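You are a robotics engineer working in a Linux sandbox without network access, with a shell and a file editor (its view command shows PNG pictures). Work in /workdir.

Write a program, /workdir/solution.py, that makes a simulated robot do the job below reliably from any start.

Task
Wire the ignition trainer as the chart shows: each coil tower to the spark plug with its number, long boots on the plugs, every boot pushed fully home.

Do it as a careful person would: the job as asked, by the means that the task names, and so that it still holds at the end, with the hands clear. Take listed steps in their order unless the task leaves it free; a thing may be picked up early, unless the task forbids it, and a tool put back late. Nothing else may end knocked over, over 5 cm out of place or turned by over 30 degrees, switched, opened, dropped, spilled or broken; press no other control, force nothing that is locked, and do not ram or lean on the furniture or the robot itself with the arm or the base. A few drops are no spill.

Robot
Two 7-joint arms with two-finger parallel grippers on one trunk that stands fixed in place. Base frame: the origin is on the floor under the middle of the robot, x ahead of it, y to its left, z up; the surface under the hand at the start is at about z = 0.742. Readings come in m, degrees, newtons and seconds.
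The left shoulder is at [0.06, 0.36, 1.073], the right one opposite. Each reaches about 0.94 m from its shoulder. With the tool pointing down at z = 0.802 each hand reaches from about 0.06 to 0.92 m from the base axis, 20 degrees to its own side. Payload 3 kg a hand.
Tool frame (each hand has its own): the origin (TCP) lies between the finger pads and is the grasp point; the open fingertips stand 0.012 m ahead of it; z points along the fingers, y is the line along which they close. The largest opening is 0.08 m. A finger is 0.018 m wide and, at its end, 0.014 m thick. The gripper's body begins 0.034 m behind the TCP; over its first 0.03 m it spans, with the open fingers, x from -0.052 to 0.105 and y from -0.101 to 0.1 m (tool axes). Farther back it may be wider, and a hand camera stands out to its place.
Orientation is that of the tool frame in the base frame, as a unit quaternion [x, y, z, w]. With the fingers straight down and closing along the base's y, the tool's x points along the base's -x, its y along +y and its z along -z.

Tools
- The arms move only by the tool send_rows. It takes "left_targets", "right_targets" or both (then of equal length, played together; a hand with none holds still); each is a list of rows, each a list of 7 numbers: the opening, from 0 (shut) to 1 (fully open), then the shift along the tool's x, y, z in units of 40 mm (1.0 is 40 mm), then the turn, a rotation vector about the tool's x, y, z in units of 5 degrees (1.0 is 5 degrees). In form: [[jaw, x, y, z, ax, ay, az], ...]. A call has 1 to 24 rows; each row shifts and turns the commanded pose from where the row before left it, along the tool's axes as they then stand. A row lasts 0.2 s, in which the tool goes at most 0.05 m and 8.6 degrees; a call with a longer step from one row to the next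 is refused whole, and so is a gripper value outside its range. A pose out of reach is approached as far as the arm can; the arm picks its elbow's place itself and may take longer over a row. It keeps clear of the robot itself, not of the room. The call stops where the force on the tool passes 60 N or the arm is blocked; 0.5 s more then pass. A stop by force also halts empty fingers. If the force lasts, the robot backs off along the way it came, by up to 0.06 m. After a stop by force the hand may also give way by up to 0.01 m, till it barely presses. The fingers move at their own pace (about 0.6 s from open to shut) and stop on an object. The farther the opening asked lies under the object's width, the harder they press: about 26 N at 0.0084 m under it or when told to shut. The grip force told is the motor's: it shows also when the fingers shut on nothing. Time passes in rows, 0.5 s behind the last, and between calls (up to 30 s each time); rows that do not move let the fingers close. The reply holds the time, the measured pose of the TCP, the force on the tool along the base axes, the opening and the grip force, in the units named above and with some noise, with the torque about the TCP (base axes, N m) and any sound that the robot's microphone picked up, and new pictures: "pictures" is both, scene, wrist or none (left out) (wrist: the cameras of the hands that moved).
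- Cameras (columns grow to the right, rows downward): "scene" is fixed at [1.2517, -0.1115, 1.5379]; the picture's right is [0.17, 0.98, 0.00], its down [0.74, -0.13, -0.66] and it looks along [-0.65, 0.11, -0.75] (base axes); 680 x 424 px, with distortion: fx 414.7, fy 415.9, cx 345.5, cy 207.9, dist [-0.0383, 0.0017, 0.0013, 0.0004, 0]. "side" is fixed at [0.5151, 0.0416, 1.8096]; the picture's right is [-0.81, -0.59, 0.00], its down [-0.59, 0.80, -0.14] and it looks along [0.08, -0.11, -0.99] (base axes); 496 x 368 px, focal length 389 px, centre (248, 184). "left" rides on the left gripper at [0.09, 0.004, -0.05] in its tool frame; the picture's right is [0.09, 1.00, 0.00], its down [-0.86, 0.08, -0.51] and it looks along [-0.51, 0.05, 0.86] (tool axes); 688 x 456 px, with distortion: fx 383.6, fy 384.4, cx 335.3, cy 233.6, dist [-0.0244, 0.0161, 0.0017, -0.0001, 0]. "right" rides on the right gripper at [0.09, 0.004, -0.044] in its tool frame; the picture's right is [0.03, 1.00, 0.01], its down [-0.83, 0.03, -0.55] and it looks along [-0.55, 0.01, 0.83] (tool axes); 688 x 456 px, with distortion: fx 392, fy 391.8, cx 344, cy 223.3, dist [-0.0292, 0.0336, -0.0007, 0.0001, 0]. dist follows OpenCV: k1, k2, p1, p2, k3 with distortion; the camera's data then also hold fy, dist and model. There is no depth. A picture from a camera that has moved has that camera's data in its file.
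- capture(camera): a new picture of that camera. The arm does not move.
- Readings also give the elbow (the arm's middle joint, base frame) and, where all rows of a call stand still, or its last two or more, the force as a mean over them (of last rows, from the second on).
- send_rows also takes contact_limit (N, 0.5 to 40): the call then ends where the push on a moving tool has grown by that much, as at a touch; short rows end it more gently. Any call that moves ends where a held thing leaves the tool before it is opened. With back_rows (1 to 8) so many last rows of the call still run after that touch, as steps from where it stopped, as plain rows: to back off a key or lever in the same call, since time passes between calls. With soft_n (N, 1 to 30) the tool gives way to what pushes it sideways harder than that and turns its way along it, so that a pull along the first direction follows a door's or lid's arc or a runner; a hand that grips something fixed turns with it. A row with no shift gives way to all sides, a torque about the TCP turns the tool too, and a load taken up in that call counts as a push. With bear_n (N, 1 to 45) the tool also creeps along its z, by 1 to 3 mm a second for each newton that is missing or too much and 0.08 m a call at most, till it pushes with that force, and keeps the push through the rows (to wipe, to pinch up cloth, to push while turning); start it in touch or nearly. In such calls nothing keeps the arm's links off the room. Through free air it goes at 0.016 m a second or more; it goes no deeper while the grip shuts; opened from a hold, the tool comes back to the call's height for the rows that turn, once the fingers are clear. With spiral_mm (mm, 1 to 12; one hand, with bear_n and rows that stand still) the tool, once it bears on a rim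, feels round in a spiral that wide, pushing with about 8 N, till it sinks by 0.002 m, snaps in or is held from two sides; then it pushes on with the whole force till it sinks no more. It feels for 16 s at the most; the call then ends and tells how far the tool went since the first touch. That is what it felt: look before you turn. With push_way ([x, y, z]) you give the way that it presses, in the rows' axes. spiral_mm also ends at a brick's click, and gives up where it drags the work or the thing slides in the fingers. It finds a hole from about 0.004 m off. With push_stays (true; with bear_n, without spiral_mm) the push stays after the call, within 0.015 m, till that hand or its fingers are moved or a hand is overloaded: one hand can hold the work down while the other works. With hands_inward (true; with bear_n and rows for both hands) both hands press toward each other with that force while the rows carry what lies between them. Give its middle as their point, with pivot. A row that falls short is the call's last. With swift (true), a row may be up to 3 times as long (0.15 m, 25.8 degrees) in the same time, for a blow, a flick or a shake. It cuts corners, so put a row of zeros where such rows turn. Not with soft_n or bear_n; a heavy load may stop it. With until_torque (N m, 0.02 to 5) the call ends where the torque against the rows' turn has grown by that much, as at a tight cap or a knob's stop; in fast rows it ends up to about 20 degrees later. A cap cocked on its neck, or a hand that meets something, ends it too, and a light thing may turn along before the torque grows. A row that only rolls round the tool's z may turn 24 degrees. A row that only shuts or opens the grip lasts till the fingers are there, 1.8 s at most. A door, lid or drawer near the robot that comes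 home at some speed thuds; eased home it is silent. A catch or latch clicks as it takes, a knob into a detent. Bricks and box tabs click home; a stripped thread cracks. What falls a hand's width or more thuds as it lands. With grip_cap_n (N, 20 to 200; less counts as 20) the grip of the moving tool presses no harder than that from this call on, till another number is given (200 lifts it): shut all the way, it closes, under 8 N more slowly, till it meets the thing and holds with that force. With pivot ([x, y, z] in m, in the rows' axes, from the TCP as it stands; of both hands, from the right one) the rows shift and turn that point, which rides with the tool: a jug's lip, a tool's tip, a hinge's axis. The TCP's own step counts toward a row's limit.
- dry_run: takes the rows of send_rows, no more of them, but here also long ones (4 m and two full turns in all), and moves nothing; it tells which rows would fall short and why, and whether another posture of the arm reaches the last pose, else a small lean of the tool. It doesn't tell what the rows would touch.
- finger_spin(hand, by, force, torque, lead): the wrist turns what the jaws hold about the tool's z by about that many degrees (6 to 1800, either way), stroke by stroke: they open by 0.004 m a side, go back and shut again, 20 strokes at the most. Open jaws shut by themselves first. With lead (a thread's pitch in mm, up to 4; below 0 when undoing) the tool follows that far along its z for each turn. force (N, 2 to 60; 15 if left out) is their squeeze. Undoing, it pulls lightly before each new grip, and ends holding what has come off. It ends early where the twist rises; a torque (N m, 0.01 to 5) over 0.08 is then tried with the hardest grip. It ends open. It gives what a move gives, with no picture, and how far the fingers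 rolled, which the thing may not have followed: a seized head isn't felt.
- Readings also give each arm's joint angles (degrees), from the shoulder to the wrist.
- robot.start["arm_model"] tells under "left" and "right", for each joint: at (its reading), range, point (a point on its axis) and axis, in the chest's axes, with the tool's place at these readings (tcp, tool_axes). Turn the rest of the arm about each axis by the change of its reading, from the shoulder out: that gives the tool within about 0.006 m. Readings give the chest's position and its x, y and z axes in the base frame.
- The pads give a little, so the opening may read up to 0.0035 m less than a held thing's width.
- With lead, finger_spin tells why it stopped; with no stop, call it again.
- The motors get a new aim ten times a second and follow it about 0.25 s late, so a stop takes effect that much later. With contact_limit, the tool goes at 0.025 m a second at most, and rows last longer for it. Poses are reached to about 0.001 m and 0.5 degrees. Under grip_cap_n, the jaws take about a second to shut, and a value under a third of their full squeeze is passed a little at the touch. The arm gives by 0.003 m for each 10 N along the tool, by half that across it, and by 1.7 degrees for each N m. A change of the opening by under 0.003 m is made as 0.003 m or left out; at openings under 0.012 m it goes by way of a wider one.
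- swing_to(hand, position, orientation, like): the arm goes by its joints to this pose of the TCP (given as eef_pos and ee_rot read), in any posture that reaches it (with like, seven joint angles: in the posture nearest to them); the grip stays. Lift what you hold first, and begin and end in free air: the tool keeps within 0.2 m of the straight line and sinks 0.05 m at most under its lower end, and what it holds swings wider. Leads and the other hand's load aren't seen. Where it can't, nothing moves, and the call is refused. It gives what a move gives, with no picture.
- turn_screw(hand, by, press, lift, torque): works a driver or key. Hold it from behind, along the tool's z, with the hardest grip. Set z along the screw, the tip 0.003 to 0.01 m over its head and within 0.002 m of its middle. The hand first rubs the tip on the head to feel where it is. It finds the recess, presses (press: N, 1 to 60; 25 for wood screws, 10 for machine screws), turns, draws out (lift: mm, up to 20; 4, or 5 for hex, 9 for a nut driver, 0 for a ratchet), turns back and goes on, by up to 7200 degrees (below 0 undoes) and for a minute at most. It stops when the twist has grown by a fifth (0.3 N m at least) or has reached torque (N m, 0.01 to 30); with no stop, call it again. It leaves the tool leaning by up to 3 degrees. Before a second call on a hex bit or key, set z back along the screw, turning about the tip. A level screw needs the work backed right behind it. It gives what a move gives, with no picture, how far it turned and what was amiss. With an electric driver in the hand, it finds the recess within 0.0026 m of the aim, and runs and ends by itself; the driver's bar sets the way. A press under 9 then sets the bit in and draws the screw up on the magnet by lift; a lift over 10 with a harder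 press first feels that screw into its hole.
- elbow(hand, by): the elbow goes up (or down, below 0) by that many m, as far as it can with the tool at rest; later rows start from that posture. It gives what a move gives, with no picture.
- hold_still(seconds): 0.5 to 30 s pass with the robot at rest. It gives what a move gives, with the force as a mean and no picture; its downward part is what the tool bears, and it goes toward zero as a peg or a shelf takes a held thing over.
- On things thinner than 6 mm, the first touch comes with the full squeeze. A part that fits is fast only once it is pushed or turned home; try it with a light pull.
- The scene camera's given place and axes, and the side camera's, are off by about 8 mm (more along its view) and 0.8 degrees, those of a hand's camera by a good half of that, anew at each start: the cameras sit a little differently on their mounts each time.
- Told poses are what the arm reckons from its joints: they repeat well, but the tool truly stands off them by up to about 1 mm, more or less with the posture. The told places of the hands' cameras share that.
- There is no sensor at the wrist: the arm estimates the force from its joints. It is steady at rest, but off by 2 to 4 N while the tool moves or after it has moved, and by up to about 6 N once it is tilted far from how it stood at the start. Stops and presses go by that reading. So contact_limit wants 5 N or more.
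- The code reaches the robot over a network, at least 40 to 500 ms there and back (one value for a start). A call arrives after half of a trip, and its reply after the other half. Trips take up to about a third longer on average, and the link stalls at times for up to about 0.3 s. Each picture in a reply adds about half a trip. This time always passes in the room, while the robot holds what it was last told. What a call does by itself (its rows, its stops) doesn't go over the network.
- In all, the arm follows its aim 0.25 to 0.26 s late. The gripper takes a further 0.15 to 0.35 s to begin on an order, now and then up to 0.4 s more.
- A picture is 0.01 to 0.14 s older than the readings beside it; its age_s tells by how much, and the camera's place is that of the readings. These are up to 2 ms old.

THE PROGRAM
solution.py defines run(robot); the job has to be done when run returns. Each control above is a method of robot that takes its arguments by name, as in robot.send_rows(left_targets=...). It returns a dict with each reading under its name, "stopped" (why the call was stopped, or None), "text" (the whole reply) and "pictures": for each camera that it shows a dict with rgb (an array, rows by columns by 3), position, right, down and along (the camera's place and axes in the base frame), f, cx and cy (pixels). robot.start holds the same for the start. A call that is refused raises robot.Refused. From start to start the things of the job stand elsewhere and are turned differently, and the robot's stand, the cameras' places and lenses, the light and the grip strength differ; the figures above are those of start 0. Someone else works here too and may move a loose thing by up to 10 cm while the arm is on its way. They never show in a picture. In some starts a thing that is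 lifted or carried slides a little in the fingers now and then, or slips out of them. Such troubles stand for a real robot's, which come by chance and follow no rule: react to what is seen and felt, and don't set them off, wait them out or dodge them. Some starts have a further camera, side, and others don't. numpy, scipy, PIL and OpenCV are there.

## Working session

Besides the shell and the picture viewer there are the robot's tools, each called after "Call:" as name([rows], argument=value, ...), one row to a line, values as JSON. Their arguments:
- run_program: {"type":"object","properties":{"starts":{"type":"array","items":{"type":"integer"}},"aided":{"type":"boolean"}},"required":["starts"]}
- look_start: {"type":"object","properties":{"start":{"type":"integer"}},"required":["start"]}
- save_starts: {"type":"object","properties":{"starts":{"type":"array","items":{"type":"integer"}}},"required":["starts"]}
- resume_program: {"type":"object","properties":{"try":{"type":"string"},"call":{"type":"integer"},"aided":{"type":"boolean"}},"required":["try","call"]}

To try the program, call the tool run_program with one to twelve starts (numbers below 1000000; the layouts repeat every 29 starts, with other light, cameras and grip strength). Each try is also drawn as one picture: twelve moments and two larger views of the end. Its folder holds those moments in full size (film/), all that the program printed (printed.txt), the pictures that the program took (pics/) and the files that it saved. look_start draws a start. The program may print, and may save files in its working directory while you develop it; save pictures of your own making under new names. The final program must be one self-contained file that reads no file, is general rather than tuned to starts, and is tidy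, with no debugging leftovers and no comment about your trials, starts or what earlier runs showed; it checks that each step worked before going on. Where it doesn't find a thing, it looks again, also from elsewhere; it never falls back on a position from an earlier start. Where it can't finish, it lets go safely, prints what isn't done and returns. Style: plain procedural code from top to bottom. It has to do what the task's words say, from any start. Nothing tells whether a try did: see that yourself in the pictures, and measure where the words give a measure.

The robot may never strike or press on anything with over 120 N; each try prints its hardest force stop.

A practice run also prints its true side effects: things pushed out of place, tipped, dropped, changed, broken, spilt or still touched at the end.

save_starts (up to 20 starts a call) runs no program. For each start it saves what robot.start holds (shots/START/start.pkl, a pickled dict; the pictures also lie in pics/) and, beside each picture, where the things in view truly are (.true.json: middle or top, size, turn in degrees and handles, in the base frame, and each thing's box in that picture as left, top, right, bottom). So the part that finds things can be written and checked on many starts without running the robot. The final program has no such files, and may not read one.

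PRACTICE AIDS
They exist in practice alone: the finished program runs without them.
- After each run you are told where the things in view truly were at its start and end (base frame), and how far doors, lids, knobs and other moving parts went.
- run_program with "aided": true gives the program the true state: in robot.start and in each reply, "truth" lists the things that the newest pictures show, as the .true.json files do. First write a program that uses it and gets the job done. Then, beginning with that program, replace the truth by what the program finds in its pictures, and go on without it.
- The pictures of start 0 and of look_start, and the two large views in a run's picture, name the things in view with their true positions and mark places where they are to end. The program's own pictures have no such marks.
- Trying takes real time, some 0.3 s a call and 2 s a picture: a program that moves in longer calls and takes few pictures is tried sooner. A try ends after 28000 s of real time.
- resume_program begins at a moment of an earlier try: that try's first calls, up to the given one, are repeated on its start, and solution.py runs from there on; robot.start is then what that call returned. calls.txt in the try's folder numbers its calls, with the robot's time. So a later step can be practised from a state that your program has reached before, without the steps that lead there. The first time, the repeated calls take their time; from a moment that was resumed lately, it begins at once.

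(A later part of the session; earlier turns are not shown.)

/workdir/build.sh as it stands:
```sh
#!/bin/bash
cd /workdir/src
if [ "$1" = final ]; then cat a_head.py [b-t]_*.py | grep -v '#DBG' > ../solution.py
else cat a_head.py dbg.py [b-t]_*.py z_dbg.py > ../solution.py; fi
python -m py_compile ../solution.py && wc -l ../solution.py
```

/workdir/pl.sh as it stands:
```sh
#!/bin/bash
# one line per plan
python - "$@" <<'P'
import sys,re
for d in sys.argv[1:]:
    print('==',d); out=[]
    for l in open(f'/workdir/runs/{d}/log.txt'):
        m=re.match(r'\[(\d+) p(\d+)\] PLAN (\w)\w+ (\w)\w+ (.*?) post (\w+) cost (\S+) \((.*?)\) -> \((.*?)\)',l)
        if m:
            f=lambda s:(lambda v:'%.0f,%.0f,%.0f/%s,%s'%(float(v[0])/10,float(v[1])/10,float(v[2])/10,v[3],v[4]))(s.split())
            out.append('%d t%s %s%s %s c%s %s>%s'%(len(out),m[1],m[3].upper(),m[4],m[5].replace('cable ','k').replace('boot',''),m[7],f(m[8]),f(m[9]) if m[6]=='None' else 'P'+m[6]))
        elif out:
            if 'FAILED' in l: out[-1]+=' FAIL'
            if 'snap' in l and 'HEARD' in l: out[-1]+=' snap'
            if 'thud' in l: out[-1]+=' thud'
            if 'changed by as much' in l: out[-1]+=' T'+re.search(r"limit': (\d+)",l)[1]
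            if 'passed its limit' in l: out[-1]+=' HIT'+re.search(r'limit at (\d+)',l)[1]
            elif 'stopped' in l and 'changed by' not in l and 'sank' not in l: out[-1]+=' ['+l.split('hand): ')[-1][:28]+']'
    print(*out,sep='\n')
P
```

Call:
run_program(starts=[100,71,129,87,90,91,104,56,98,51,54,55])

```text
start 100: the program ran to its end; ended at 1714 s after 589 calls; force stops 0; side effects: none; picture: runs/036_start100/film.png
truly, at the start (base frame, m): ignition lead middle [0.541, 0.362, 0.737]; long boot middle [0.472, 0.246, 0.741], turned -103.0 degrees; short boot middle [0.582, 0.229, 0.742], turned 156.0 degrees; ignition lead middle [0.602, -0.122, 0.737]; long boot middle [0.544, -0.012, 0.741], turned -135.0 degrees; short boot middle [0.587, 0.011, 0.742], turned 163.0 degrees; ignition lead middle [0.589, -0.393, 0.737]; long boot middle [0.543, -0.277, 0.741], turned -142.0 degrees; short boot middle [0.589, -0.259, 0.742], turned 157.0 degrees; ignition lead middle [0.663, 0.344, 0.737]; long boot middle [0.647, 0.224, 0.741], turned -151.0 degrees; short boot middle [0.7, 0.212, 0.742], turned 133.0 degrees; ignition lead middle [0.671, 0.119, 0.737]; long boot middle [0.643, 0.006, 0.741], turned -42.0 degrees; short boot middle [0.736, 0.006, 0.742], turned 112.0 degrees; ignition lead middle [0.802, -0.204, 0.737]
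truly, at the end (base frame, m): ignition lead middle [0.654, 0.186, 0.772]; long boot middle [0.741, 0.294, 0.784], turned -85.0 degrees; short boot middle [0.769, 0.098, 0.784], turned 97.0 degrees; ignition lead middle [0.678, -0.108, 0.763]; long boot middle [0.789, -0.183, 0.784], turned 47.0 degrees; short boot middle [0.781, -0.023, 0.785], turned 100.0 degrees; ignition lead middle [0.694, -0.213, 0.772]; long boot middle [0.801, -0.302, 0.784], turned 84.0 degrees; short boot middle [0.79, -0.105, 0.784], turned 95.0 degrees; ignition lead middle [0.659, 0.086, 0.76]; long boot middle [0.753, 0.174, 0.784], turned 102.0 degrees; short boot middle [0.777, 0.016, 0.785], turned 93.0 degrees; ignition lead middle [0.682, 0.08, 0.775]; long boot middle [0.747, 0.234, 0.784], turned -92.0 degrees; short boot middle [0.786, -0.067, 0.785], turned -27.0 degrees; ignition lead middle [0.7, -0.099, 0.77]
All six leads are fitted.
time 1714 plans 19 failed 3 pics 172

start 71: the program ran to its end; ended at 1555 s after 611 calls; force stops 0; side effects: none; picture: runs/036_start71/film.png
truly, at the start (base frame, m): ignition lead middle [0.542, 0.363, 0.737]; long boot middle [0.474, 0.247, 0.741], turned -127.0 degrees; short boot middle [0.583, 0.229, 0.742], turned 154.0 degrees; ignition lead middle [0.602, -0.122, 0.737]; long boot middle [0.544, -0.012, 0.741], turned -135.0 degrees; short boot middle [0.587, 0.011, 0.742], turned 163.0 degrees; ignition lead middle [0.589, -0.393, 0.737]; long boot middle [0.543, -0.277, 0.741], turned -141.0 degrees; short boot middle [0.589, -0.259, 0.742], turned 157.0 degrees; ignition lead middle [0.663, 0.343, 0.737]; long boot middle [0.647, 0.223, 0.741], turned -150.0 degrees; short boot middle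 [0.7, 0.211, 0.742], turned 130.0 degrees; ignition lead middle [0.671, 0.115, 0.737]; long boot middle [0.644, 0.005, 0.741], turned -29.0 degrees; short boot middle [0.735, -0.001, 0.742], turned 114.0 degrees; ignition lead middle [0.802, -0.204, 0.737]
truly, at the end (base frame, m): ignition lead middle [0.654, 0.186, 0.772]; long boot middle [0.74, 0.294, 0.784], turned -165.0 degrees; short boot middle [0.769, 0.098, 0.785], turned 83.0 degrees; ignition lead middle [0.679, -0.108, 0.762]; long boot middle [0.789, -0.183, 0.784], turned -54.0 degrees; short boot middle [0.781, -0.023, 0.784], turned 18.0 degrees; ignition lead middle [0.693, -0.213, 0.771]; long boot middle [0.8, -0.302, 0.784], turned -26.0 degrees; short boot middle [0.789, -0.105, 0.784], turned 23.0 degrees; ignition lead middle [0.659, 0.085, 0.76]; long boot middle [0.751, 0.174, 0.784], turned 107.0 degrees; short boot middle [0.778, 0.016, 0.784], turned 96.0 degrees; ignition lead middle [0.682, 0.079, 0.774]; long boot middle [0.746, 0.234, 0.784], turned 104.0 degrees; short boot middle [0.786, -0.067, 0.784], turned 100.0 degrees; ignition lead middle [0.702, -0.098, 0.77]
All six leads are fitted.
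time 1555 plans 19 failed 2 pics 173

start 129: the program ran to its end; ended at 1770 s after 649 calls; force stops 0; side effects: none; picture: runs/036_start129/film.png
truly, at the start (base frame, m): ignition lead middle [0.541, 0.362, 0.737]; long boot middle [0.473, 0.246, 0.741], turned -99.0 degrees; short boot middle [0.583, 0.228, 0.742], turned 155.0 degrees; ignition lead middle [0.602, -0.122, 0.737]; long boot middle [0.544, -0.012, 0.741], turned -135.0 degrees; short boot middle [0.587, 0.011, 0.742], turned 163.0 degrees; ignition lead middle [0.588, -0.393, 0.737]; long boot middle [0.543, -0.277, 0.741], turned -142.0 degrees; short boot middle [0.589, -0.26, 0.742], turned 157.0 degrees; ignition lead middle [0.663, 0.343, 0.737]; long boot middle [0.648, 0.223, 0.741], turned -150.0 degrees; short boot middle [0.7, 0.211, 0.742], turned 130.0 degrees; ignition lead middle [0.672, 0.118, 0.737]; long boot middle [0.644, 0.004, 0.741], turned -62.0 degrees; short boot middle [0.738, 0.007, 0.742], turned 112.0 degrees; ignition lead middle [0.802, -0.204, 0.737]
truly, at the end (base frame, m): ignition lead middle [0.653, 0.185, 0.772]; long boot middle [0.739, 0.293, 0.785], turned -66.0 degrees; short boot middle [0.769, 0.098, 0.785], turned 94.0 degrees; ignition lead middle [0.678, -0.109, 0.761]; long boot middle [0.787, -0.183, 0.784], turned -48.0 degrees; short boot middle [0.781, -0.023, 0.784], turned 95.0 degrees; ignition lead middle [0.693, -0.213, 0.772]; long boot middle [0.801, -0.302, 0.784], turned -29.0 degrees; short boot middle [0.789, -0.105, 0.784], turned -8.0 degrees; ignition lead middle [0.659, 0.085, 0.76]; long boot middle [0.753, 0.174, 0.784], turned 106.0 degrees; short boot middle [0.777, 0.015, 0.785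], turned 93.0 degrees; ignition lead middle [0.682, 0.079, 0.775]; long boot middle [0.747, 0.234, 0.784], turned 115.0 degrees; short boot middle [0.786, -0.067, 0.785], turned 49.0 degrees; ignition lead middle [0.699, -0.099, 0.771]
All six leads are fitted.
time 1770 plans 21 failed 3 pics 189

start 87: the program ran to its end; ended at 1752 s after 595 calls; force stops 0; side effects: none; picture: runs/036_start87/film.png
truly, at the start (base frame, m): ignition lead middle [0.623, 0.306, 0.747]; long boot middle [0.547, 0.208, 0.751], turned -159.0 degrees; short boot middle [0.585, 0.178, 0.752], turned 123.0 degrees; ignition lead middle [0.605, -0.13, 0.747]; long boot middle [0.514, -0.059, 0.751], turned -124.0 degrees; short boot middle [0.601, -0.001, 0.752], turned 112.0 degrees; ignition lead middle [0.495, -0.35, 0.747]; long boot middle [0.478, -0.221, 0.751], turned -159.0 degrees; short boot middle [0.564, -0.232, 0.752], turned 61.0 degrees; ignition lead middle [0.815, 0.285, 0.747]; long boot middle [0.715, 0.212, 0.751], turned -175.0 degrees; short boot middle [0.742, 0.187, 0.752], turned 90.0 degrees; ignition lead middle [0.731, 0.026, 0.747]; long boot middle [0.687, -0.09, 0.751], turned -137.0 degrees; short boot middle [0.732, -0.108, 0.752], turned 139.0 degrees; ignition lead middle [0.658, -0.355, 0.747]
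truly, at the end (base frame, m): ignition lead middle [0.701, 0.182, 0.789]; long boot middle [0.818, 0.258, 0.794], turned 45.0 degrees; short boot middle [0.786, 0.064, 0.795], turned 70.0 degrees; ignition lead middle [0.661, -0.109, 0.779]; long boot middle [0.708, -0.269, 0.794], turned -104.0 degrees; short boot middle [0.778, 0.025, 0.794], turned 76.0 degrees; ignition lead middle [0.619, -0.211, 0.78]; long boot middle [0.695, -0.328, 0.794], turned -45.0 degrees; short boot middle [0.744, -0.137, 0.794], turned 89.0 degrees; ignition lead middle [0.677, 0.084, 0.773]; long boot middle [0.794, 0.141, 0.794], turned 137.0 degrees; short boot middle [0.769, -0.017, 0.795], turned 67.0 degrees; ignition lead middle [0.694, 0.067, 0.792]; long boot middle [0.806, 0.199, 0.794], turned -134.0 degrees; short boot middle [0.752, -0.099, 0.794], turned 72.0 degrees; ignition lead middle [0.637, -0.11, 0.771]
All six leads are fitted.
time 1751 plans 18 failed 4 pics 180

start 90: the program ran to its end; ended at 1354 s after 534 calls; force stops 0; side effects: none; picture: runs/036_start90/film.png
truly, at the start (base frame, m): ignition lead middle [0.356, 0.193, 0.752]; long boot middle [0.375, 0.07, 0.756], turned -113.0 degrees; short boot middle [0.423, 0.078, 0.757], turned 169.0 degrees; ignition lead middle [0.521, -0.14, 0.752]; long boot middle [0.438, -0.048, 0.756], turned -121.0 degrees; short boot middle [0.474, -0.015, 0.757], turned 177.0 degrees; ignition lead middle [0.544, -0.472, 0.752]; long boot middle [0.49, -0.356, 0.756], turned -150.0 degrees; short boot middle [0.552, -0.339, 0.757], turned 164.0 degrees; ignition lead middle [0.541, 0.206, 0.752]; long boot middle [0.464, 0.101, 0.756], turned -167.0 degrees; short boot middle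 [0.573, 0.067, 0.757], turned 173.0 degrees; ignition lead middle [0.677, -0.016, 0.752]; long boot middle [0.652, -0.136, 0.756], turned -136.0 degrees; short boot middle [0.699, -0.149, 0.757], turned 103.0 degrees; ignition lead middle [0.688, -0.401, 0.752]
truly, at the end (base frame, m): ignition lead middle [0.583, 0.035, 0.799]; long boot middle [0.629, 0.202, 0.799], turned -36.0 degrees; short boot middle [0.709, -0.09, 0.8], turned 99.0 degrees; ignition lead middle [0.607, -0.149, 0.776]; long boot middle [0.726, -0.205, 0.799], turned -44.0 degrees; short boot middle [0.698, -0.047, 0.799], turned 109.0 degrees; ignition lead middle [0.635, -0.247, 0.791]; long boot middle [0.754, -0.322, 0.799], turned 102.0 degrees; short boot middle [0.717, -0.127, 0.799], turned 108.0 degrees; ignition lead middle [0.562, 0.043, 0.775]; long boot middle [0.642, 0.144, 0.799], turned -113.0 degrees; short boot middle [0.689, -0.01, 0.799], turned 111.0 degrees; ignition lead middle [0.543, 0.142, 0.786]; long boot middle [0.614, 0.26, 0.799], turned -133.0 degrees; short boot middle [0.67, 0.071, 0.799], turned 101.0 degrees; ignition lead middle [0.622, -0.134, 0.795]
All six leads are fitted.
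time 1354 plans 15 failed 1 pics 145

start 91: the program ran to its end; ended at 1386 s after 571 calls; force stops 0; side effects: none; picture: runs/036_start91/film.png
truly, at the start (base frame, m): ignition lead middle [0.439, 0.295, 0.748]; long boot middle [0.346, 0.208, 0.752], turned -145.0 degrees; short boot middle [0.404, 0.165, 0.753], turned 112.0 degrees; ignition lead middle [0.406, -0.077, 0.748]; long boot middle [0.326, 0.019, 0.752], turned -121.0 degrees; short boot middle [0.39, 0.061, 0.753], turned 126.0 degrees; ignition lead middle [0.412, -0.434, 0.764]; long boot middle [0.369, -0.321, 0.752], turned 17.0 degrees; short boot middle [0.397, -0.304, 0.755], turned 3.0 degrees; ignition lead middle [0.565, 0.283, 0.748]; long boot middle [0.519, 0.169, 0.752], turned -17.0 degrees; short boot middle [0.563, 0.148, 0.753], turned 92.0 degrees; ignition lead middle [0.485, 0.105, 0.748]; long boot middle [0.448, -0.006, 0.752], turned -65.0 degrees; short boot middle [0.49, -0.032, 0.753], turned 82.0 degrees; ignition lead middle [0.478, -0.457, 0.758]
truly, at the end (base frame, m): ignition lead middle [0.485, 0.083, 0.775]; long boot middle [0.581, 0.17, 0.795], turned -156.0 degrees; short boot middle [0.602, 0.011, 0.796], turned 89.0 degrees; ignition lead middle [0.517, -0.103, 0.792]; long boot middle [0.615, -0.248, 0.796], turned -101.0 degrees; short boot middle [0.599, 0.055, 0.796], turned -177.0 degrees; ignition lead middle [0.504, 0.069, 0.798]; long boot middle [0.575, 0.229, 0.795], turned -97.0 degrees; short boot middle [0.61, -0.072, 0.796], turned 88.0 degrees; ignition lead middle [0.482, 0.185, 0.784]; long boot middle [0.572, 0.289, 0.796], turned -84.0 degrees; short boot middle [0.595, 0.093, 0.796], turned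 81.0 degrees; ignition lead middle [0.492, -0.129, 0.772]; long boot middle [0.61, -0.188, 0.795], turned -109.0 degrees; short boot middle [0.606, -0.028, 0.796], turned 89.0 degrees; ignition lead middle [0.519, -0.221, 0.781]
All six leads are fitted.
time 1386 plans 15 failed 1 pics 157

start 104: the program ran to its end; ended at 1458 s after 579 calls; force stops 0; side effects: none; picture: runs/036_start104/film.png
truly, at the start (base frame, m): ignition lead middle [0.416, 0.22, 0.738]; long boot middle [0.292, 0.205, 0.742], turned 143.0 degrees; short boot middle [0.302, 0.149, 0.744], turned 89.0 degrees; ignition lead middle [0.353, -0.09, 0.738]; long boot middle [0.309, 0.035, 0.742], turned -162.0 degrees; short boot middle [0.413, 0.037, 0.744], turned 92.0 degrees; ignition lead middle [0.331, -0.401, 0.738]; long boot middle [0.258, -0.296, 0.742], turned -129.0 degrees; short boot middle [0.312, -0.27, 0.744], turned 177.0 degrees; ignition lead middle [0.573, 0.211, 0.765]; long boot middle [0.531, 0.113, 0.743], turned 138.0 degrees; short boot middle [0.555, 0.081, 0.746], turned 176.0 degrees; ignition lead middle [0.491, 0.078, 0.738]; long boot middle [0.474, -0.04, 0.742], turned -137.0 degrees; short boot middle [0.52, -0.055, 0.744], turned 105.0 degrees; ignition lead middle [0.4, -0.348, 0.74]
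truly, at the end (base frame, m): ignition lead middle [0.46, 0.022, 0.781]; long boot middle [0.547, 0.174, 0.786], turned -88.0 degrees; short boot middle [0.554, -0.129, 0.786], turned 77.0 degrees; ignition lead middle [0.442, -0.166, 0.765]; long boot middle [0.546, -0.245, 0.786], turned -50.0 degrees; short boot middle [0.554, -0.085, 0.786], turned -122.0 degrees; ignition lead middle [0.461, -0.152, 0.786]; long boot middle [0.545, -0.305, 0.786], turned -73.0 degrees; ignition lead middle [0.446, 0.139, 0.787]; long boot middle [0.547, 0.234, 0.786], turned -91.0 degrees; short boot middle [0.555, 0.037, 0.786], turned 87.0 degrees; ignition lead middle [0.443, 0.036, 0.764]; long boot middle [0.546, 0.114, 0.786], turned 98.0 degrees; ignition lead middle [0.449, -0.266, 0.764]; long boot middle [0.545, -0.365, 0.786], turned 18.0 degrees; short boot middle [0.554, -0.168, 0.786], turned 92.0 degrees
All six leads are fitted.
time 1458 plans 17 failed 1 pics 161

start 56: the program ran to its end; ended at 1474 s after 552 calls; force stops 0; side effects: none; picture: runs/036_start56/film.png
truly, at the start (base frame, m): ignition lead middle [0.427, 0.382, 0.74]; long boot middle [0.343, 0.291, 0.744], turned -164.0 degrees; short boot middle [0.379, 0.258, 0.745], turned 118.0 degrees; ignition lead middle [0.313, -0.168, 0.74]; long boot middle [0.309, -0.044, 0.744], turned -162.0 degrees; short boot middle [0.358, -0.042, 0.745], turned 138.0 degrees; ignition lead middle [0.464, -0.364, 0.743]; long boot middle [0.329, -0.355, 0.744], turned 72.0 degrees; short boot middle [0.376, -0.259, 0.747], turned 21.0 degrees; ignition lead middle [0.576, 0.174, 0.796]; long boot middle [0.476, 0.116, 0.745], turned -20.0 degrees; short boot middle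 [0.561, 0.068, 0.746], turned 83.0 degrees; ignition lead middle [0.544, 0.039, 0.74]; long boot middle [0.477, -0.065, 0.744], turned -153.0 degrees; short boot middle [0.518, -0.093, 0.745], turned 110.0 degrees; ignition lead middle [0.488, -0.298, 0.74]
truly, at the end (base frame, m): ignition lead middle [0.46, 0.169, 0.776]; long boot middle [0.552, 0.273, 0.788], turned -87.0 degrees; short boot middle [0.572, 0.076, 0.788], turned 91.0 degrees; ignition lead middle [0.488, -0.117, 0.786]; long boot middle [0.582, -0.265, 0.788], turned -107.0 degrees; short boot middle [0.574, 0.038, 0.788], turned 94.0 degrees; ignition lead middle [0.483, -0.232, 0.773]; long boot middle [0.586, -0.325, 0.788], turned 10.0 degrees; short boot middle [0.583, -0.128, 0.788], turned 99.0 degrees; ignition lead middle [0.498, 0.057, 0.794]; long boot middle [0.554, 0.212, 0.788], turned 97.0 degrees; short boot middle [0.581, -0.089, 0.787], turned 91.0 degrees; ignition lead middle [0.46, 0.068, 0.765]; long boot middle [0.558, 0.153, 0.787], turned -179.0 degrees; short boot middle [0.576, -0.006, 0.788], turned 93.0 degrees; ignition lead middle [0.472, -0.131, 0.765]
All six leads are fitted.
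time 1474 plans 17 failed 3 pics 157

start 98: the program ran to its end; ended at 1672 s after 580 calls; force stops 0; side effects: none; picture: runs/036_start98/film.png
truly, at the start (base frame, m): ignition lead middle [0.53, 0.306, 0.743]; long boot middle [0.48, 0.192, 0.747], turned -154.0 degrees; short boot middle [0.539, 0.171, 0.748], turned 148.0 degrees; ignition lead middle [0.542, -0.052, 0.743]; long boot middle [0.481, 0.056, 0.747], turned -140.0 degrees; short boot middle [0.544, 0.084, 0.748], turned 129.0 degrees; ignition lead middle [0.414, -0.305, 0.743]; long boot middle [0.412, -0.18, 0.747], turned -161.0 degrees; short boot middle [0.461, -0.179, 0.748], turned 136.0 degrees; ignition lead middle [0.639, 0.269, 0.743]; long boot middle [0.595, 0.144, 0.747], turned -116.0 degrees; short boot middle [0.705, 0.145, 0.748], turned 177.0 degrees; ignition lead middle [0.68, -0.006, 0.743]; long boot middle [0.606, -0.103, 0.747], turned -158.0 degrees; short boot middle [0.643, -0.135, 0.748], turned 74.0 degrees; ignition lead middle [0.574, -0.358, 0.743]
truly, at the end (base frame, m): ignition lead middle [0.593, 0.059, 0.772]; long boot middle [0.71, 0.115, 0.791], turned 87.0 degrees; short boot middle [0.686, -0.044, 0.791], turned 79.0 degrees; ignition lead middle [0.552, -0.14, 0.769]; long boot middle [0.638, -0.237, 0.791], turned -19.0 degrees; short boot middle [0.678, -0.081, 0.79], turned 29.0 degrees; ignition lead middle [0.574, -0.128, 0.788]; long boot middle [0.626, -0.295, 0.791], turned -83.0 degrees; short boot middle [0.695, 0.0, 0.791], turned 79.0 degrees; ignition lead middle [0.62, 0.156, 0.77]; long boot middle [0.734, 0.233, 0.791], turned 170.0 degrees; short boot middle [0.702, 0.038, 0.79], turned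 81.0 degrees; ignition lead middle [0.597, 0.042, 0.789]; long boot middle [0.719, 0.174, 0.791], turned -57.0 degrees; short boot middle [0.669, -0.125, 0.791], turned 77.0 degrees; ignition lead middle [0.54, -0.236, 0.768]
All six leads are fitted.
time 1672 plans 18 failed 2 pics 173

start 51: the program ran to its end; ended at 1286 s after 504 calls; force stops 0; side effects: none; picture: runs/036_start51/film.png
truly, at the start (base frame, m): ignition lead middle [0.523, 0.295, 0.745]; long boot middle [0.482, 0.181, 0.749], turned -157.0 degrees; short boot middle [0.505, 0.164, 0.75], turned 126.0 degrees; ignition lead middle [0.426, -0.112, 0.745]; long boot middle [0.408, 0.011, 0.749], turned -155.0 degrees; short boot middle [0.457, 0.018, 0.75], turned 144.0 degrees; ignition lead middle [0.398, -0.401, 0.745]; long boot middle [0.366, -0.281, 0.749], turned -148.0 degrees; short boot middle [0.414, -0.268, 0.75], turned 150.0 degrees; ignition lead middle [0.653, 0.336, 0.745]; long boot middle [0.571, 0.239, 0.749], turned -132.0 degrees; short boot middle [0.663, 0.192, 0.75], turned 163.0 degrees; ignition lead middle [0.566, 0.12, 0.745]; long boot middle [0.495, 0.014, 0.749], turned -12.0 degrees; short boot middle [0.542, 0.001, 0.75], turned 88.0 degrees; ignition lead middle [0.55, -0.343, 0.745]
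truly, at the end (base frame, m): ignition lead middle [0.594, 0.166, 0.785]; long boot middle [0.711, 0.243, 0.792], turned 146.0 degrees; short boot middle [0.679, 0.048, 0.793], turned 73.0 degrees; ignition lead middle [0.529, -0.126, 0.77]; long boot middle [0.613, -0.226, 0.792], turned -76.0 degrees; short boot middle [0.654, -0.071, 0.792], turned 78.0 degrees; ignition lead middle [0.548, -0.119, 0.787]; long boot middle [0.601, -0.284, 0.792], turned -104.0 degrees; short boot middle [0.671, 0.01, 0.792], turned 72.0 degrees; ignition lead middle [0.582, 0.053, 0.786]; long boot middle [0.696, 0.184, 0.792], turned -119.0 degrees; short boot middle [0.645, -0.114, 0.793], turned 75.0 degrees; ignition lead middle [0.569, 0.061, 0.777]; long boot middle [0.686, 0.125, 0.792], turned -104.0 degrees; short boot middle [0.662, -0.033, 0.793], turned 44.0 degrees; ignition lead middle [0.515, -0.227, 0.77]
All six leads are fitted.
time 1286 plans 15 failed 0 pics 146

start 54: the program ran to its end; ended at 1410 s after 550 calls; force stops 0; side effects: none; picture: runs/036_start54/film.png
truly, at the start (base frame, m): ignition lead middle [0.389, 0.203, 0.749]; long boot middle [0.324, 0.097, 0.753], turned -158.0 degrees; short boot middle [0.366, 0.071, 0.754], turned 130.0 degrees; ignition lead middle [0.365, -0.175, 0.749]; long boot middle [0.341, -0.064, 0.753], turned -107.0 degrees; short boot middle [0.382, -0.041, 0.754], turned 109.0 degrees; ignition lead middle [0.297, -0.415, 0.749]; long boot middle [0.274, -0.292, 0.753], turned -148.0 degrees; short boot middle [0.319, -0.285, 0.754], turned 167.0 degrees; ignition lead middle [0.467, 0.069, 0.749]; long boot middle [0.501, -0.051, 0.753], turned -121.0 degrees; short boot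 middle [0.548, -0.038, 0.754], turned -154.0 degrees; ignition lead middle [0.505, -0.026, 0.758]; long boot middle [0.49, -0.156, 0.755], turned 93.0 degrees; short boot middle [0.56, -0.144, 0.754], turned 11.0 degrees; ignition lead middle [0.487, -0.356, 0.749]
truly, at the end (base frame, m): ignition lead middle [0.477, -0.025, 0.792]; long boot middle [0.578, 0.114, 0.797], turned -71.0 degrees; short boot middle [0.559, -0.188, 0.797], turned 77.0 degrees; ignition lead middle [0.446, -0.22, 0.775]; long boot middle [0.541, -0.304, 0.796], turned -17.0 degrees; short boot middle [0.564, -0.144, 0.796], turned 73.0 degrees; ignition lead middle [0.464, -0.203, 0.796]; long boot middle [0.536, -0.363, 0.796], turned -73.0 degrees; short boot middle [0.571, -0.062, 0.796], turned 79.0 degrees; ignition lead middle [0.463, -0.016, 0.777]; long boot middle [0.573, 0.054, 0.796], turned 91.0 degrees; short boot middle [0.567, -0.106, 0.797], turned 77.0 degrees; ignition lead middle [0.488, 0.074, 0.795]; long boot middle [0.584, 0.173, 0.796], turned 97.0 degrees; short boot middle [0.575, -0.023, 0.797], turned 82.0 degrees; ignition lead middle [0.444, -0.315, 0.774]
All six leads are fitted.
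time 1410 plans 17 failed 2 pics 162

start 55: the program ran to its end; ended at 1546 s after 591 calls; force stops 0; side effects: none; picture: runs/036_start55/film.png
truly, at the start (base frame, m): ignition lead middle [0.32, 0.185, 0.738]; long boot middle [0.284, 0.055, 0.742], turned -120.0 degrees; short boot middle [0.406, 0.072, 0.743], turned -177.0 degrees; ignition lead middle [0.31, -0.274, 0.738]; long boot middle [0.346, -0.155, 0.742], turned -86.0 degrees; short boot middle [0.393, -0.169, 0.743], turned 4.0 degrees; ignition lead middle [0.37, -0.498, 0.74]; long boot middle [0.394, -0.384, 0.742], turned -8.0 degrees; short boot middle [0.38, -0.367, 0.748], turned -114.0 degrees; ignition lead middle [0.428, 0.221, 0.738]; long boot middle [0.436, 0.097, 0.742], turned -119.0 degrees; short boot middle [0.485, 0.1, 0.743], turned 164.0 degrees; ignition lead middle [0.448, -0.12, 0.738]; long boot middle [0.475, -0.245, 0.742], turned -112.0 degrees; short boot middle [0.546, -0.216, 0.743], turned -163.0 degrees; ignition lead middle [0.575, -0.432, 0.738]
truly, at the end (base frame, m): ignition lead middle [0.48, -0.036, 0.783]; long boot middle [0.555, 0.116, 0.785], turned -89.0 degrees; short boot middle [0.594, -0.185, 0.786], turned 93.0 degrees; ignition lead middle [0.502, -0.216, 0.784]; long boot middle [0.601, -0.36, 0.785], turned 94.0 degrees; short boot middle [0.581, -0.058, 0.786], turned -167.0 degrees; ignition lead middle [0.501, -0.332, 0.778]; long boot middle [0.608, -0.42, 0.785], turned 50.0 degrees; short boot middle [0.598, -0.223, 0.785], turned 95.0 degrees; ignition lead middle [0.454, -0.036, 0.765]; long boot middle [0.56, 0.056, 0.785], turned -55.0 degrees; short boot middle [0.585, -0.102, 0.785],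 turned 92.0 degrees; ignition lead middle [0.469, 0.061, 0.783]; long boot middle [0.548, 0.175, 0.785], turned 124.0 degrees; short boot middle [0.577, -0.02, 0.786], turned 84.0 degrees; ignition lead middle [0.486, -0.23, 0.762]
All six leads are fitted.
time 1546 plans 17 failed 0 pics 174
```

```bash
cd /workdir; for d in runs/036_*; do echo ${d#runs/} $(grep -c SHED $d/log.txt) shed $(grep -c 'HEARD.*thud' $d/log.txt) thud $(grep -c 'HEARD.*pop' $d/log.txt) pop $(grep -c 'HEARD.*snap' $d/log.txt) snap $(grep -c 'left the tool' $d/log.txt) left $(grep -c REFUSED $d/log.txt) refused; done; ./pl.sh $(ls runs | grep ^036) | grep -E '==|rake|FAIL|thud|T1[05]|\[|P[0-9]+$' | cut -c1-120
```

```text
036_start100 0 shed 0 thud 0 pop 12 snap 0 left 0 refused
036_start104 0 shed 0 thud 0 pop 12 snap 0 left 0 refused
036_start129 0 shed 0 thud 0 pop 12 snap 0 left 0 refused
036_start51 0 shed 0 thud 0 pop 12 snap 0 left 0 refused
036_start54 0 shed 1 thud 0 pop 12 snap 2 left 0 refused
036_start55 0 shed 1 thud 0 pop 12 snap 0 left 0 refused
036_start56 0 shed 0 thud 0 pop 12 snap 1 left 0 refused
036_start71 0 shed 0 thud 0 pop 12 snap 1 left 0 refused
036_start87 0 shed 2 thud 0 pop 12 snap 1 left 0 refused
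036_start90 0 shed 1 thud 0 pop 12 snap 0 left 0 refused
036_start91 0 shed 1 thud 0 pop 12 snap 0 left 0 refused
036_start98 0 shed 1 thud 0 pop 12 snap 1 left 0 refused
== 036_start100
0 t91 Rl rake149 c-13.1 -2,-26,2/180,-41>-12,-26,2/180,-41
13 t1158 Ls rake444 c-54.3 -6,34,2/180,-33>-12,34,2/180,-33 T8 T15 FAIL
== 036_start104
1 t149 Ls rake241 c-11.8 -4,22,2/180,-33>-12,22,2/180,-33
== 036_start129
0 t88 Rl rake149 c-13.5 -2,-26,2/180,-41>-12,-26,2/180,-41
6 t597 Rs  c-62.7 -17,-45,2/462,-28>P9 T8 FAIL
13 t1123 Ls  c-62.9 -18,49,2/77,4>-6,49,2/50,4 FAIL
== 036_start51
== 036_start54
1 t171 Rl  c-18.4 -15,-15,1/123,0>P5 thud [the held thing left the tool] FAIL
4 t385 Rl  c-13.3 -15,-12,2/113,9>P5 [the held thing left the tool] FAIL
== 036_start55
2 t253 Ll k28 c-1.4 -14,29,1/283,0>-12,44,6/680,0 thud
== 036_start56
1 t161 Ll  c-14.4 -10,-3,1/245,-0>-2,44,2/700,-0 [the held thing left the tool] FAIL
2 t211 Ll rake43 c-11.7 -6,3,2/180,-33>-12,3,2/180,-33
11 t955 Ll  c4.0 -20,12,1/282,2>P1 T8 FAIL
== 036_start71
0 t79 Rl rake142 c-14.5 -2,-26,2/180,-33>-12,-26,2/180,-33
3 t294 Ll  c-11.6 -11,24,2/270,0>P2 [the held thing left the tool] FAIL
== 036_start87
0 t98 Ll rake50 c-14.6 -6,1,2/180,-33>-12,1,2/180,-33
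1 t165 Ll k28 c-13.1 -12,-1,1/302,0>-17,50,6/580,0 thud
4 t430 Ll rake43 c-7.8 -5,29,2/180,-33>-12,29,2/180,-33
5 t503 Ll  c-12.6 -16,23,2/245,9>P2 thud [the held thing left the tool] FAIL
10 t987 Ls  c-56.3 -14,41,2/214,-29>P8 T8 FAIL
== 036_start90
0 t74 Ll rake43 c-15.5 -3,-3,2/180,-33>-12,-3,2/180,-33
6 t556 Rl k28 c-4.3 -16,-31,1/-69,0>-6,-46,6/480,0 thud
== 036_start91
0 t95 Ll rake43 c-12.7 -4,25,2/180,-33>-12,25,2/180,-33
1 t160 Ll k28 c-11.9 -11,23,1/246,-15>-7,41,6/358,-15 thud
== 036_start98
0 t92 Rl rake135 c-14.1 -2,10,2/180,-33>-12,10,2/180,-33
7 t713 Rs  c-67.7 -11,-35,2/307,1>P9 thud [the held thing left the tool] FAIL
```

```bash
cd /workdir && awk '/^\[1158 /,/FAILED/' runs/036_start100/log.txt | cut -c1-190; awk '/^\[1123 /,/FAILED/' runs/036_start129/log.txt | cut -c1-190; grep -h -B1 thud runs/036_start{55,90,91}/log.txt | cut -c1-190; ./pl.sh 036_start100 036_start129
```

```text
[1158 p119] swung right [-43.2, -25.3, 0.1, 139.8, 0.1, 65.6, -43.1]
[1158 p119] PLAN left short rake444 post None cost -54.3 (-59.8 338.6 17.0 180 -33 0) -> (-125.0 338.6 17.0 180 -33 0) [15.7]
[1171 p119]     left (-70.3 338.6 60.4 -180 -33 -0) F [2. 3. 1.] gap 0.0 {'contact_limit': 10}  
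[1177 p119]     left (-52.8 338.0 25.3 -180 -33 -0) F [2. 1. 4.] gap 0.0 {'contact_limit': 8} stopped in row 24 (left hand): the force on the tool changed by as much as was asked; the comman
[1180 p119]     left (-91.1 338.8 27.3 -180 -34 -0) F [2. 2. 1.] gap 0.0 {'contact_limit': 15} stopped in row 14 (left hand): the force on the tool changed by as much as was asked; the comma
[1192 p119]     left (-187.4 337.9 255.3 -180 -34 -0) F [ 2.  3. -2.] gap 0.0 {'contact_limit': 15}  
[1192 p120] snag? 0 0
[1192 p120] FAILED
[1123 p119] PLAN left short boot post None cost -62.9 (-178.4 488.2 23.7 77 4 0) -> (-60.1 485.9 19.0 50 4 0) [  0.1 -70.    1.5]
[1127 p120] boot again (-184.2 464.1 19.1 77 4) (-184.1 464.5 18.7 76 5) 0.97 0.91
[1134 p120]     left (-178.0 488.9 23.4 76 5 0) F [0. 1. 0.] gap 0.0281 {'contact_limit': 8}  
[1135 p120] shut depth 2.6 (3.0) squeeze 19.0 15.6
[1140 p120]     left (-178.8 485.4 73.2 76 5 0) F [ 1. -1. -2.] gap 0.0281 {'contact_limit': 15}  
[1146 p120]     left (-180.5 473.9 199.5 76 5 0) F [-1.  0. -2.] gap 0.0281 {'contact_limit': 15}  
[1146 p121] snag? 0 0
[1146 p121] FAILED
[294 p37]     left (-116.8 438.5 54.3 -40 -0 -0) F [ 0. -1. -2.] gap 0.0054 {'contact_limit': 12}  
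[296 p37]     left (-116.5 438.6 54.8 -40 0 -0) F [-0. -0.  0.] gap 0.0598 {}  HEARD thud
--
[597 p64]     right (-59.2 -454.8 54.8 120 -0 -0) F [ 0. -2.  0.] gap 0.0057 {'contact_limit': 12}  
[599 p64]     right (-59.2 -455.0 55.1 120 0 0) F [-0.  1.  1.] gap 0.0594 {}  HEARD thud
--
[202 p28]     left (-71.0 410.4 54.4 -2 -15 0) F [ 0. -1. -1.] gap 0.0059 {'contact_limit': 12}  
[204 p28]     left (-71.0 410.4 54.5 -2 -15 0) F [ 0. -0. -0.] gap 0.0219 {}  HEARD thud
== 036_start100
0 t91 Rl rake149 c-13.1 -2,-26,2/180,-41>-12,-26,2/180,-41
1 t163 Rl k156 c-15.8 -10,-29,1/26,0>-18,-39,6/626,0
2 t243 Ll  c-8.0 -14,2,1/249,1>-12,56,2/440,1
3 t329 Ll  c-11.2 -11,24,2/270,1>P2 snap
4 t423 Ls  c-65.7 -15,40,2/246,-20>P8 snap
5 t513 Rl  c-2.6 -24,1,1/101,1>P3 snap
6 t606 Rs  c-58.2 -17,-44,2/456,-26>P9 snap
7 t705 Rl  c-2.3 -5,-51,1/334,0>P4 snap
8 t790 Rs  c-66.1 -15,-38,2/484,-43>P7 snap
9 t883 Ll  c-1.4 -13,55,1/73,0>P1 snap
10 t969 Ls k412 c-62.0 -19,44,2/72,0>-9,45,6/50,0
11 t1027 Ls k369 c-58.9 -13,32,1/184,0>-14,43,6/240,0
12 t1093 Ls k369 c-56.6 -14,31,1/187,0>-16,32,6/240,0
13 t1158 Ls rake444 c-54.3 -6,34,2/180,-33>-12,34,2/180,-33 T8 T15 FAIL
14 t1221 Ls  c-63.3 -11,35,2/221,-31>P10 snap
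15 t1312 Ll  c-1.7 -28,28,1/248,1>P0 snap
16 t1398 Ls  c-69.6 -15,52,2/74,9>P6 snap
17 t1487 Rl  c-0.1 -28,-25,1/99,1>P5 snap
18 t1575 Rs  c-68.4 -16,-52,2/283,12>P11 snap
== 036_start129
0 t88 Rl rake149 c-13.5 -2,-26,2/180,-41>-12,-26,2/180,-41
1 t158 Rl k142 c-16.3 -10,-28,1/36,0>-17,-40,6/625,0
2 t238 Ll  c-8.1 -14,2,1/250,-0>-12,56,2/440,-0
3 t322 Ll  c-12.4 -11,24,2/270,1>P2 snap
4 t414 Ls  c-67.5 -14,40,2/251,-20>P8 snap
5 t505 Rl  c-2.5 -24,1,1/101,1>P3 snap
6 t597 Rs  c-62.7 -17,-45,2/462,-28>P9 T8 FAIL
7 t645 Rs k341 c-57.6 -19,-33,2/-228,0>-14,-18,6/309,0 T8
8 t714 Rs k383 c-59.6 -11,-13,1/95,0>-15,-13,6/487,0
9 t777 Rs  c-61.3 -8,-7,2/71,16>P9 snap
10 t852 Rl  c-3.0 -4,-52,2/325,8>P4 snap
11 t940 Rs  c-66.5 -14,-38,2/485,-40>P7 snap
12 t1036 Ll  c-2.4 -14,54,1/77,-1>P1 snap
13 t1123 Ls  c-62.9 -18,49,2/77,4>-6,49,2/50,4 FAIL
14 t1168 Ls k369 c-61.7 -21,33,1/52,0>-12,42,6/50,0
15 t1227 Ls k383 c-58.6 -12,32,1/-17,0>-15,33,6/38,0
16 t1285 Ls  c-63.0 -9,37,2/220,-31>P10 snap
17 t1378 Ll  c-2.0 -28,28,1/247,-0>P0 snap
18 t1465 Ls  c-69.6 -15,51,2/71,8>P6 snap
19 t1546 Rl  c-0.1 -28,-25,1/98,0>P5 snap
20 t1633 Rs  c-68.5 -14,-52,2/288,10>P11 snap
```

```bash
cd /workdir && ./build.sh final && awk 'length>120' solution.py; grep -n -i -E 'DBG|log\(|event\(|pickle|truth|trial|earlier run|start [0-9]' solution.py; rm -rf src_v6; cp -r src src_v6; cp solution.py final_v6.py; sed -n 1,90p solution.py
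```

```text
1387 ../solution.py
"""Wire the ignition trainer: each coil tower to the spark plug with the same number.

The number labels give the trainer's place and calibrate the hand cameras. Then, lead by
lead, the cables are traced in pictures from above, a long boot is pushed on a plug till it
snaps, and the short boot at the other end of that cable goes on the tower with the plug's
number. A lead that lies under the posts is raked out first; one that lies badly or in the
way is laid elsewhere. At the end every boot is looked at closely, and pressed if need be.

Units are metres, degrees and newtons. Places are in the trainer's frame: the origin is on
the table under the middle of the tower tips, x is the way that boots go on, z is up.
A pose is [x, y, z, yaw, pitch, roll]; with all three angles 0 the fingers point down and
the hand's camera looks toward +x.
"""
import contextlib
import itertools

import cv2
import numpy as np
from scipy import ndimage
from scipy.optimize import least_squares, linear_sum_assignment
from scipy.spatial import cKDTree
from scipy.spatial.transform import Rotation

# The trainer. Its twelve posts are six plugs and then six towers, each from left to right.
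POST_Y = np.array([0.3, 0.24, 0.18, -0.18, -0.24, -0.3, 0.102, 0.064, 0.019, -0.019, -0.064, -0.102])
POST_Z = 0.0525
POSTS, PLUGS, TOWERS = range(12), range(6), range(6, 12)
LABELS = np.c_[[0.0578] * 6 + [0.05] * 6, POST_Y, [0.079] * 6 + [0.077] * 6]
LABEL_SIDE = 0.024
COVER = (0.1, 0.24, 0.09)  # the middle of the red cover on the left cylinder head
DIGITS = """
.##.. .###. .###. ..##. ####. .###.
###.. ##.## ##.## ..##. ##... ##...
..#.. ...## ...## .#.#. ####. ##...
..#.. ..##. ..##. .#.#. ##### #####
..#.. .##.. ...## ##.## ....# ##..#
..#.. ##... ##.## ##### #..## ##.##
##### ##### .###. ...#. .###. .###.
"""

# The leads. For a boot: its length, its radius, how far from its tail it may be gripped, the
# posts that take it, how far it goes over one, and the x of its tail when it is home.
LONG = {"length": 0.058, "radius": 0.0085, "grips": [0.028, 0.042], "posts": PLUGS, "depth": 0.031, "home": -0.0395}
SHORT = {"length": 0.038, "radius": 0.0095, "grips": [0.025], "posts": TOWERS, "depth": 0.017, "home": -0.021}
TAPER = 0.014
CABLE_LENGTH = 0.433
CABLE_RADIUS = 0.0035

# A lead is modelled as a chain of balls. For each: how far it is along the cable, and how
# much it would matter if another lead came to lie on it.
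BOOT_BALLS, CABLE_BALLS = 6, 62
ALONG = np.r_[np.linspace(-0.052, -0.006, BOOT_BALLS), np.linspace(0, CABLE_LENGTH, CABLE_BALLS),
              np.linspace(0.006, 0.032, BOOT_BALLS) + CABLE_LENGTH]
WORTH = np.repeat([1.3, 0.1, 0.3], [BOOT_BALLS, CABLE_BALLS, BOOT_BALLS])

# Seeing. A lookout is the place (x, y) on the table that the left hand looks at, and its pitch.
LOOKOUTS = [(-0.13, 0.5, -14), (-0.2, 0.3, -28), (-0.15, 0.15, -8), (-0.1, 0.17, -28), (-0.24, 0.42, -5)]
TRACE_STEP = 0.007
BEND_COST = 2.5
SURE_BOOT = 0.6  # the score from which a boot is beyond doubt
SURE_PAIR = 5  # by how much a pairing of boots has to beat all others before a lead's second end is fitted
LEAST_GAIN = 4  # by how much two boots' scores have to outweigh the cost of the cable between them

# Handling.
LEANS = (0, 8, 15, 25, 33)  # how far the fingers may lean toward the mouth of a boot that they hold
RAKE_LEANS = (33, 41)
WORST_GRASP = 25  # the cost from which a grasp is not tried
LOW = 0.13  # a lead that is on a post by its other end is carried at this height
HIGH = 0.17  # an empty hand clears everything at this height
HANG = 0.4  # a lead that is held by one end hangs free at this height
NEAREST_X, FARTHEST_Y = -0.29, 0.6  # leads are laid within these bounds, for the table's edges
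RAKE_X, RAKED_X = -0.016, -0.125  # how far the fingers reach under the posts, and how far they draw a lead out
CREEP = 0.002  # the length of a row in which the fingers may meet something
LIGHT_PUSH, FIRM_PUSH = 12, 50
HOME_WITHIN = 0.005  # a boot that has snapped home can look this much short of it, as it tilts
MOST_STEPS = 60

# The robot.
SIDES = {"left": 1, "right": -1}
ROUGH_TABLE_Z = 0.742
PARKED_JOINTS = [-43, -25, 0, 135, 0, 65, -43]
FULL_OPENING = 0.08
FINGERTIP = 0.012
# A finger's half width and thickness at two places along the tool's z.
FINGER_SECTIONS = [(FINGERTIP, 0.009, 0.014), (-0.034, 0.011, 0.027)]


# ---------------------------------------------------------------- moving the arms

def unit(vectors):
```

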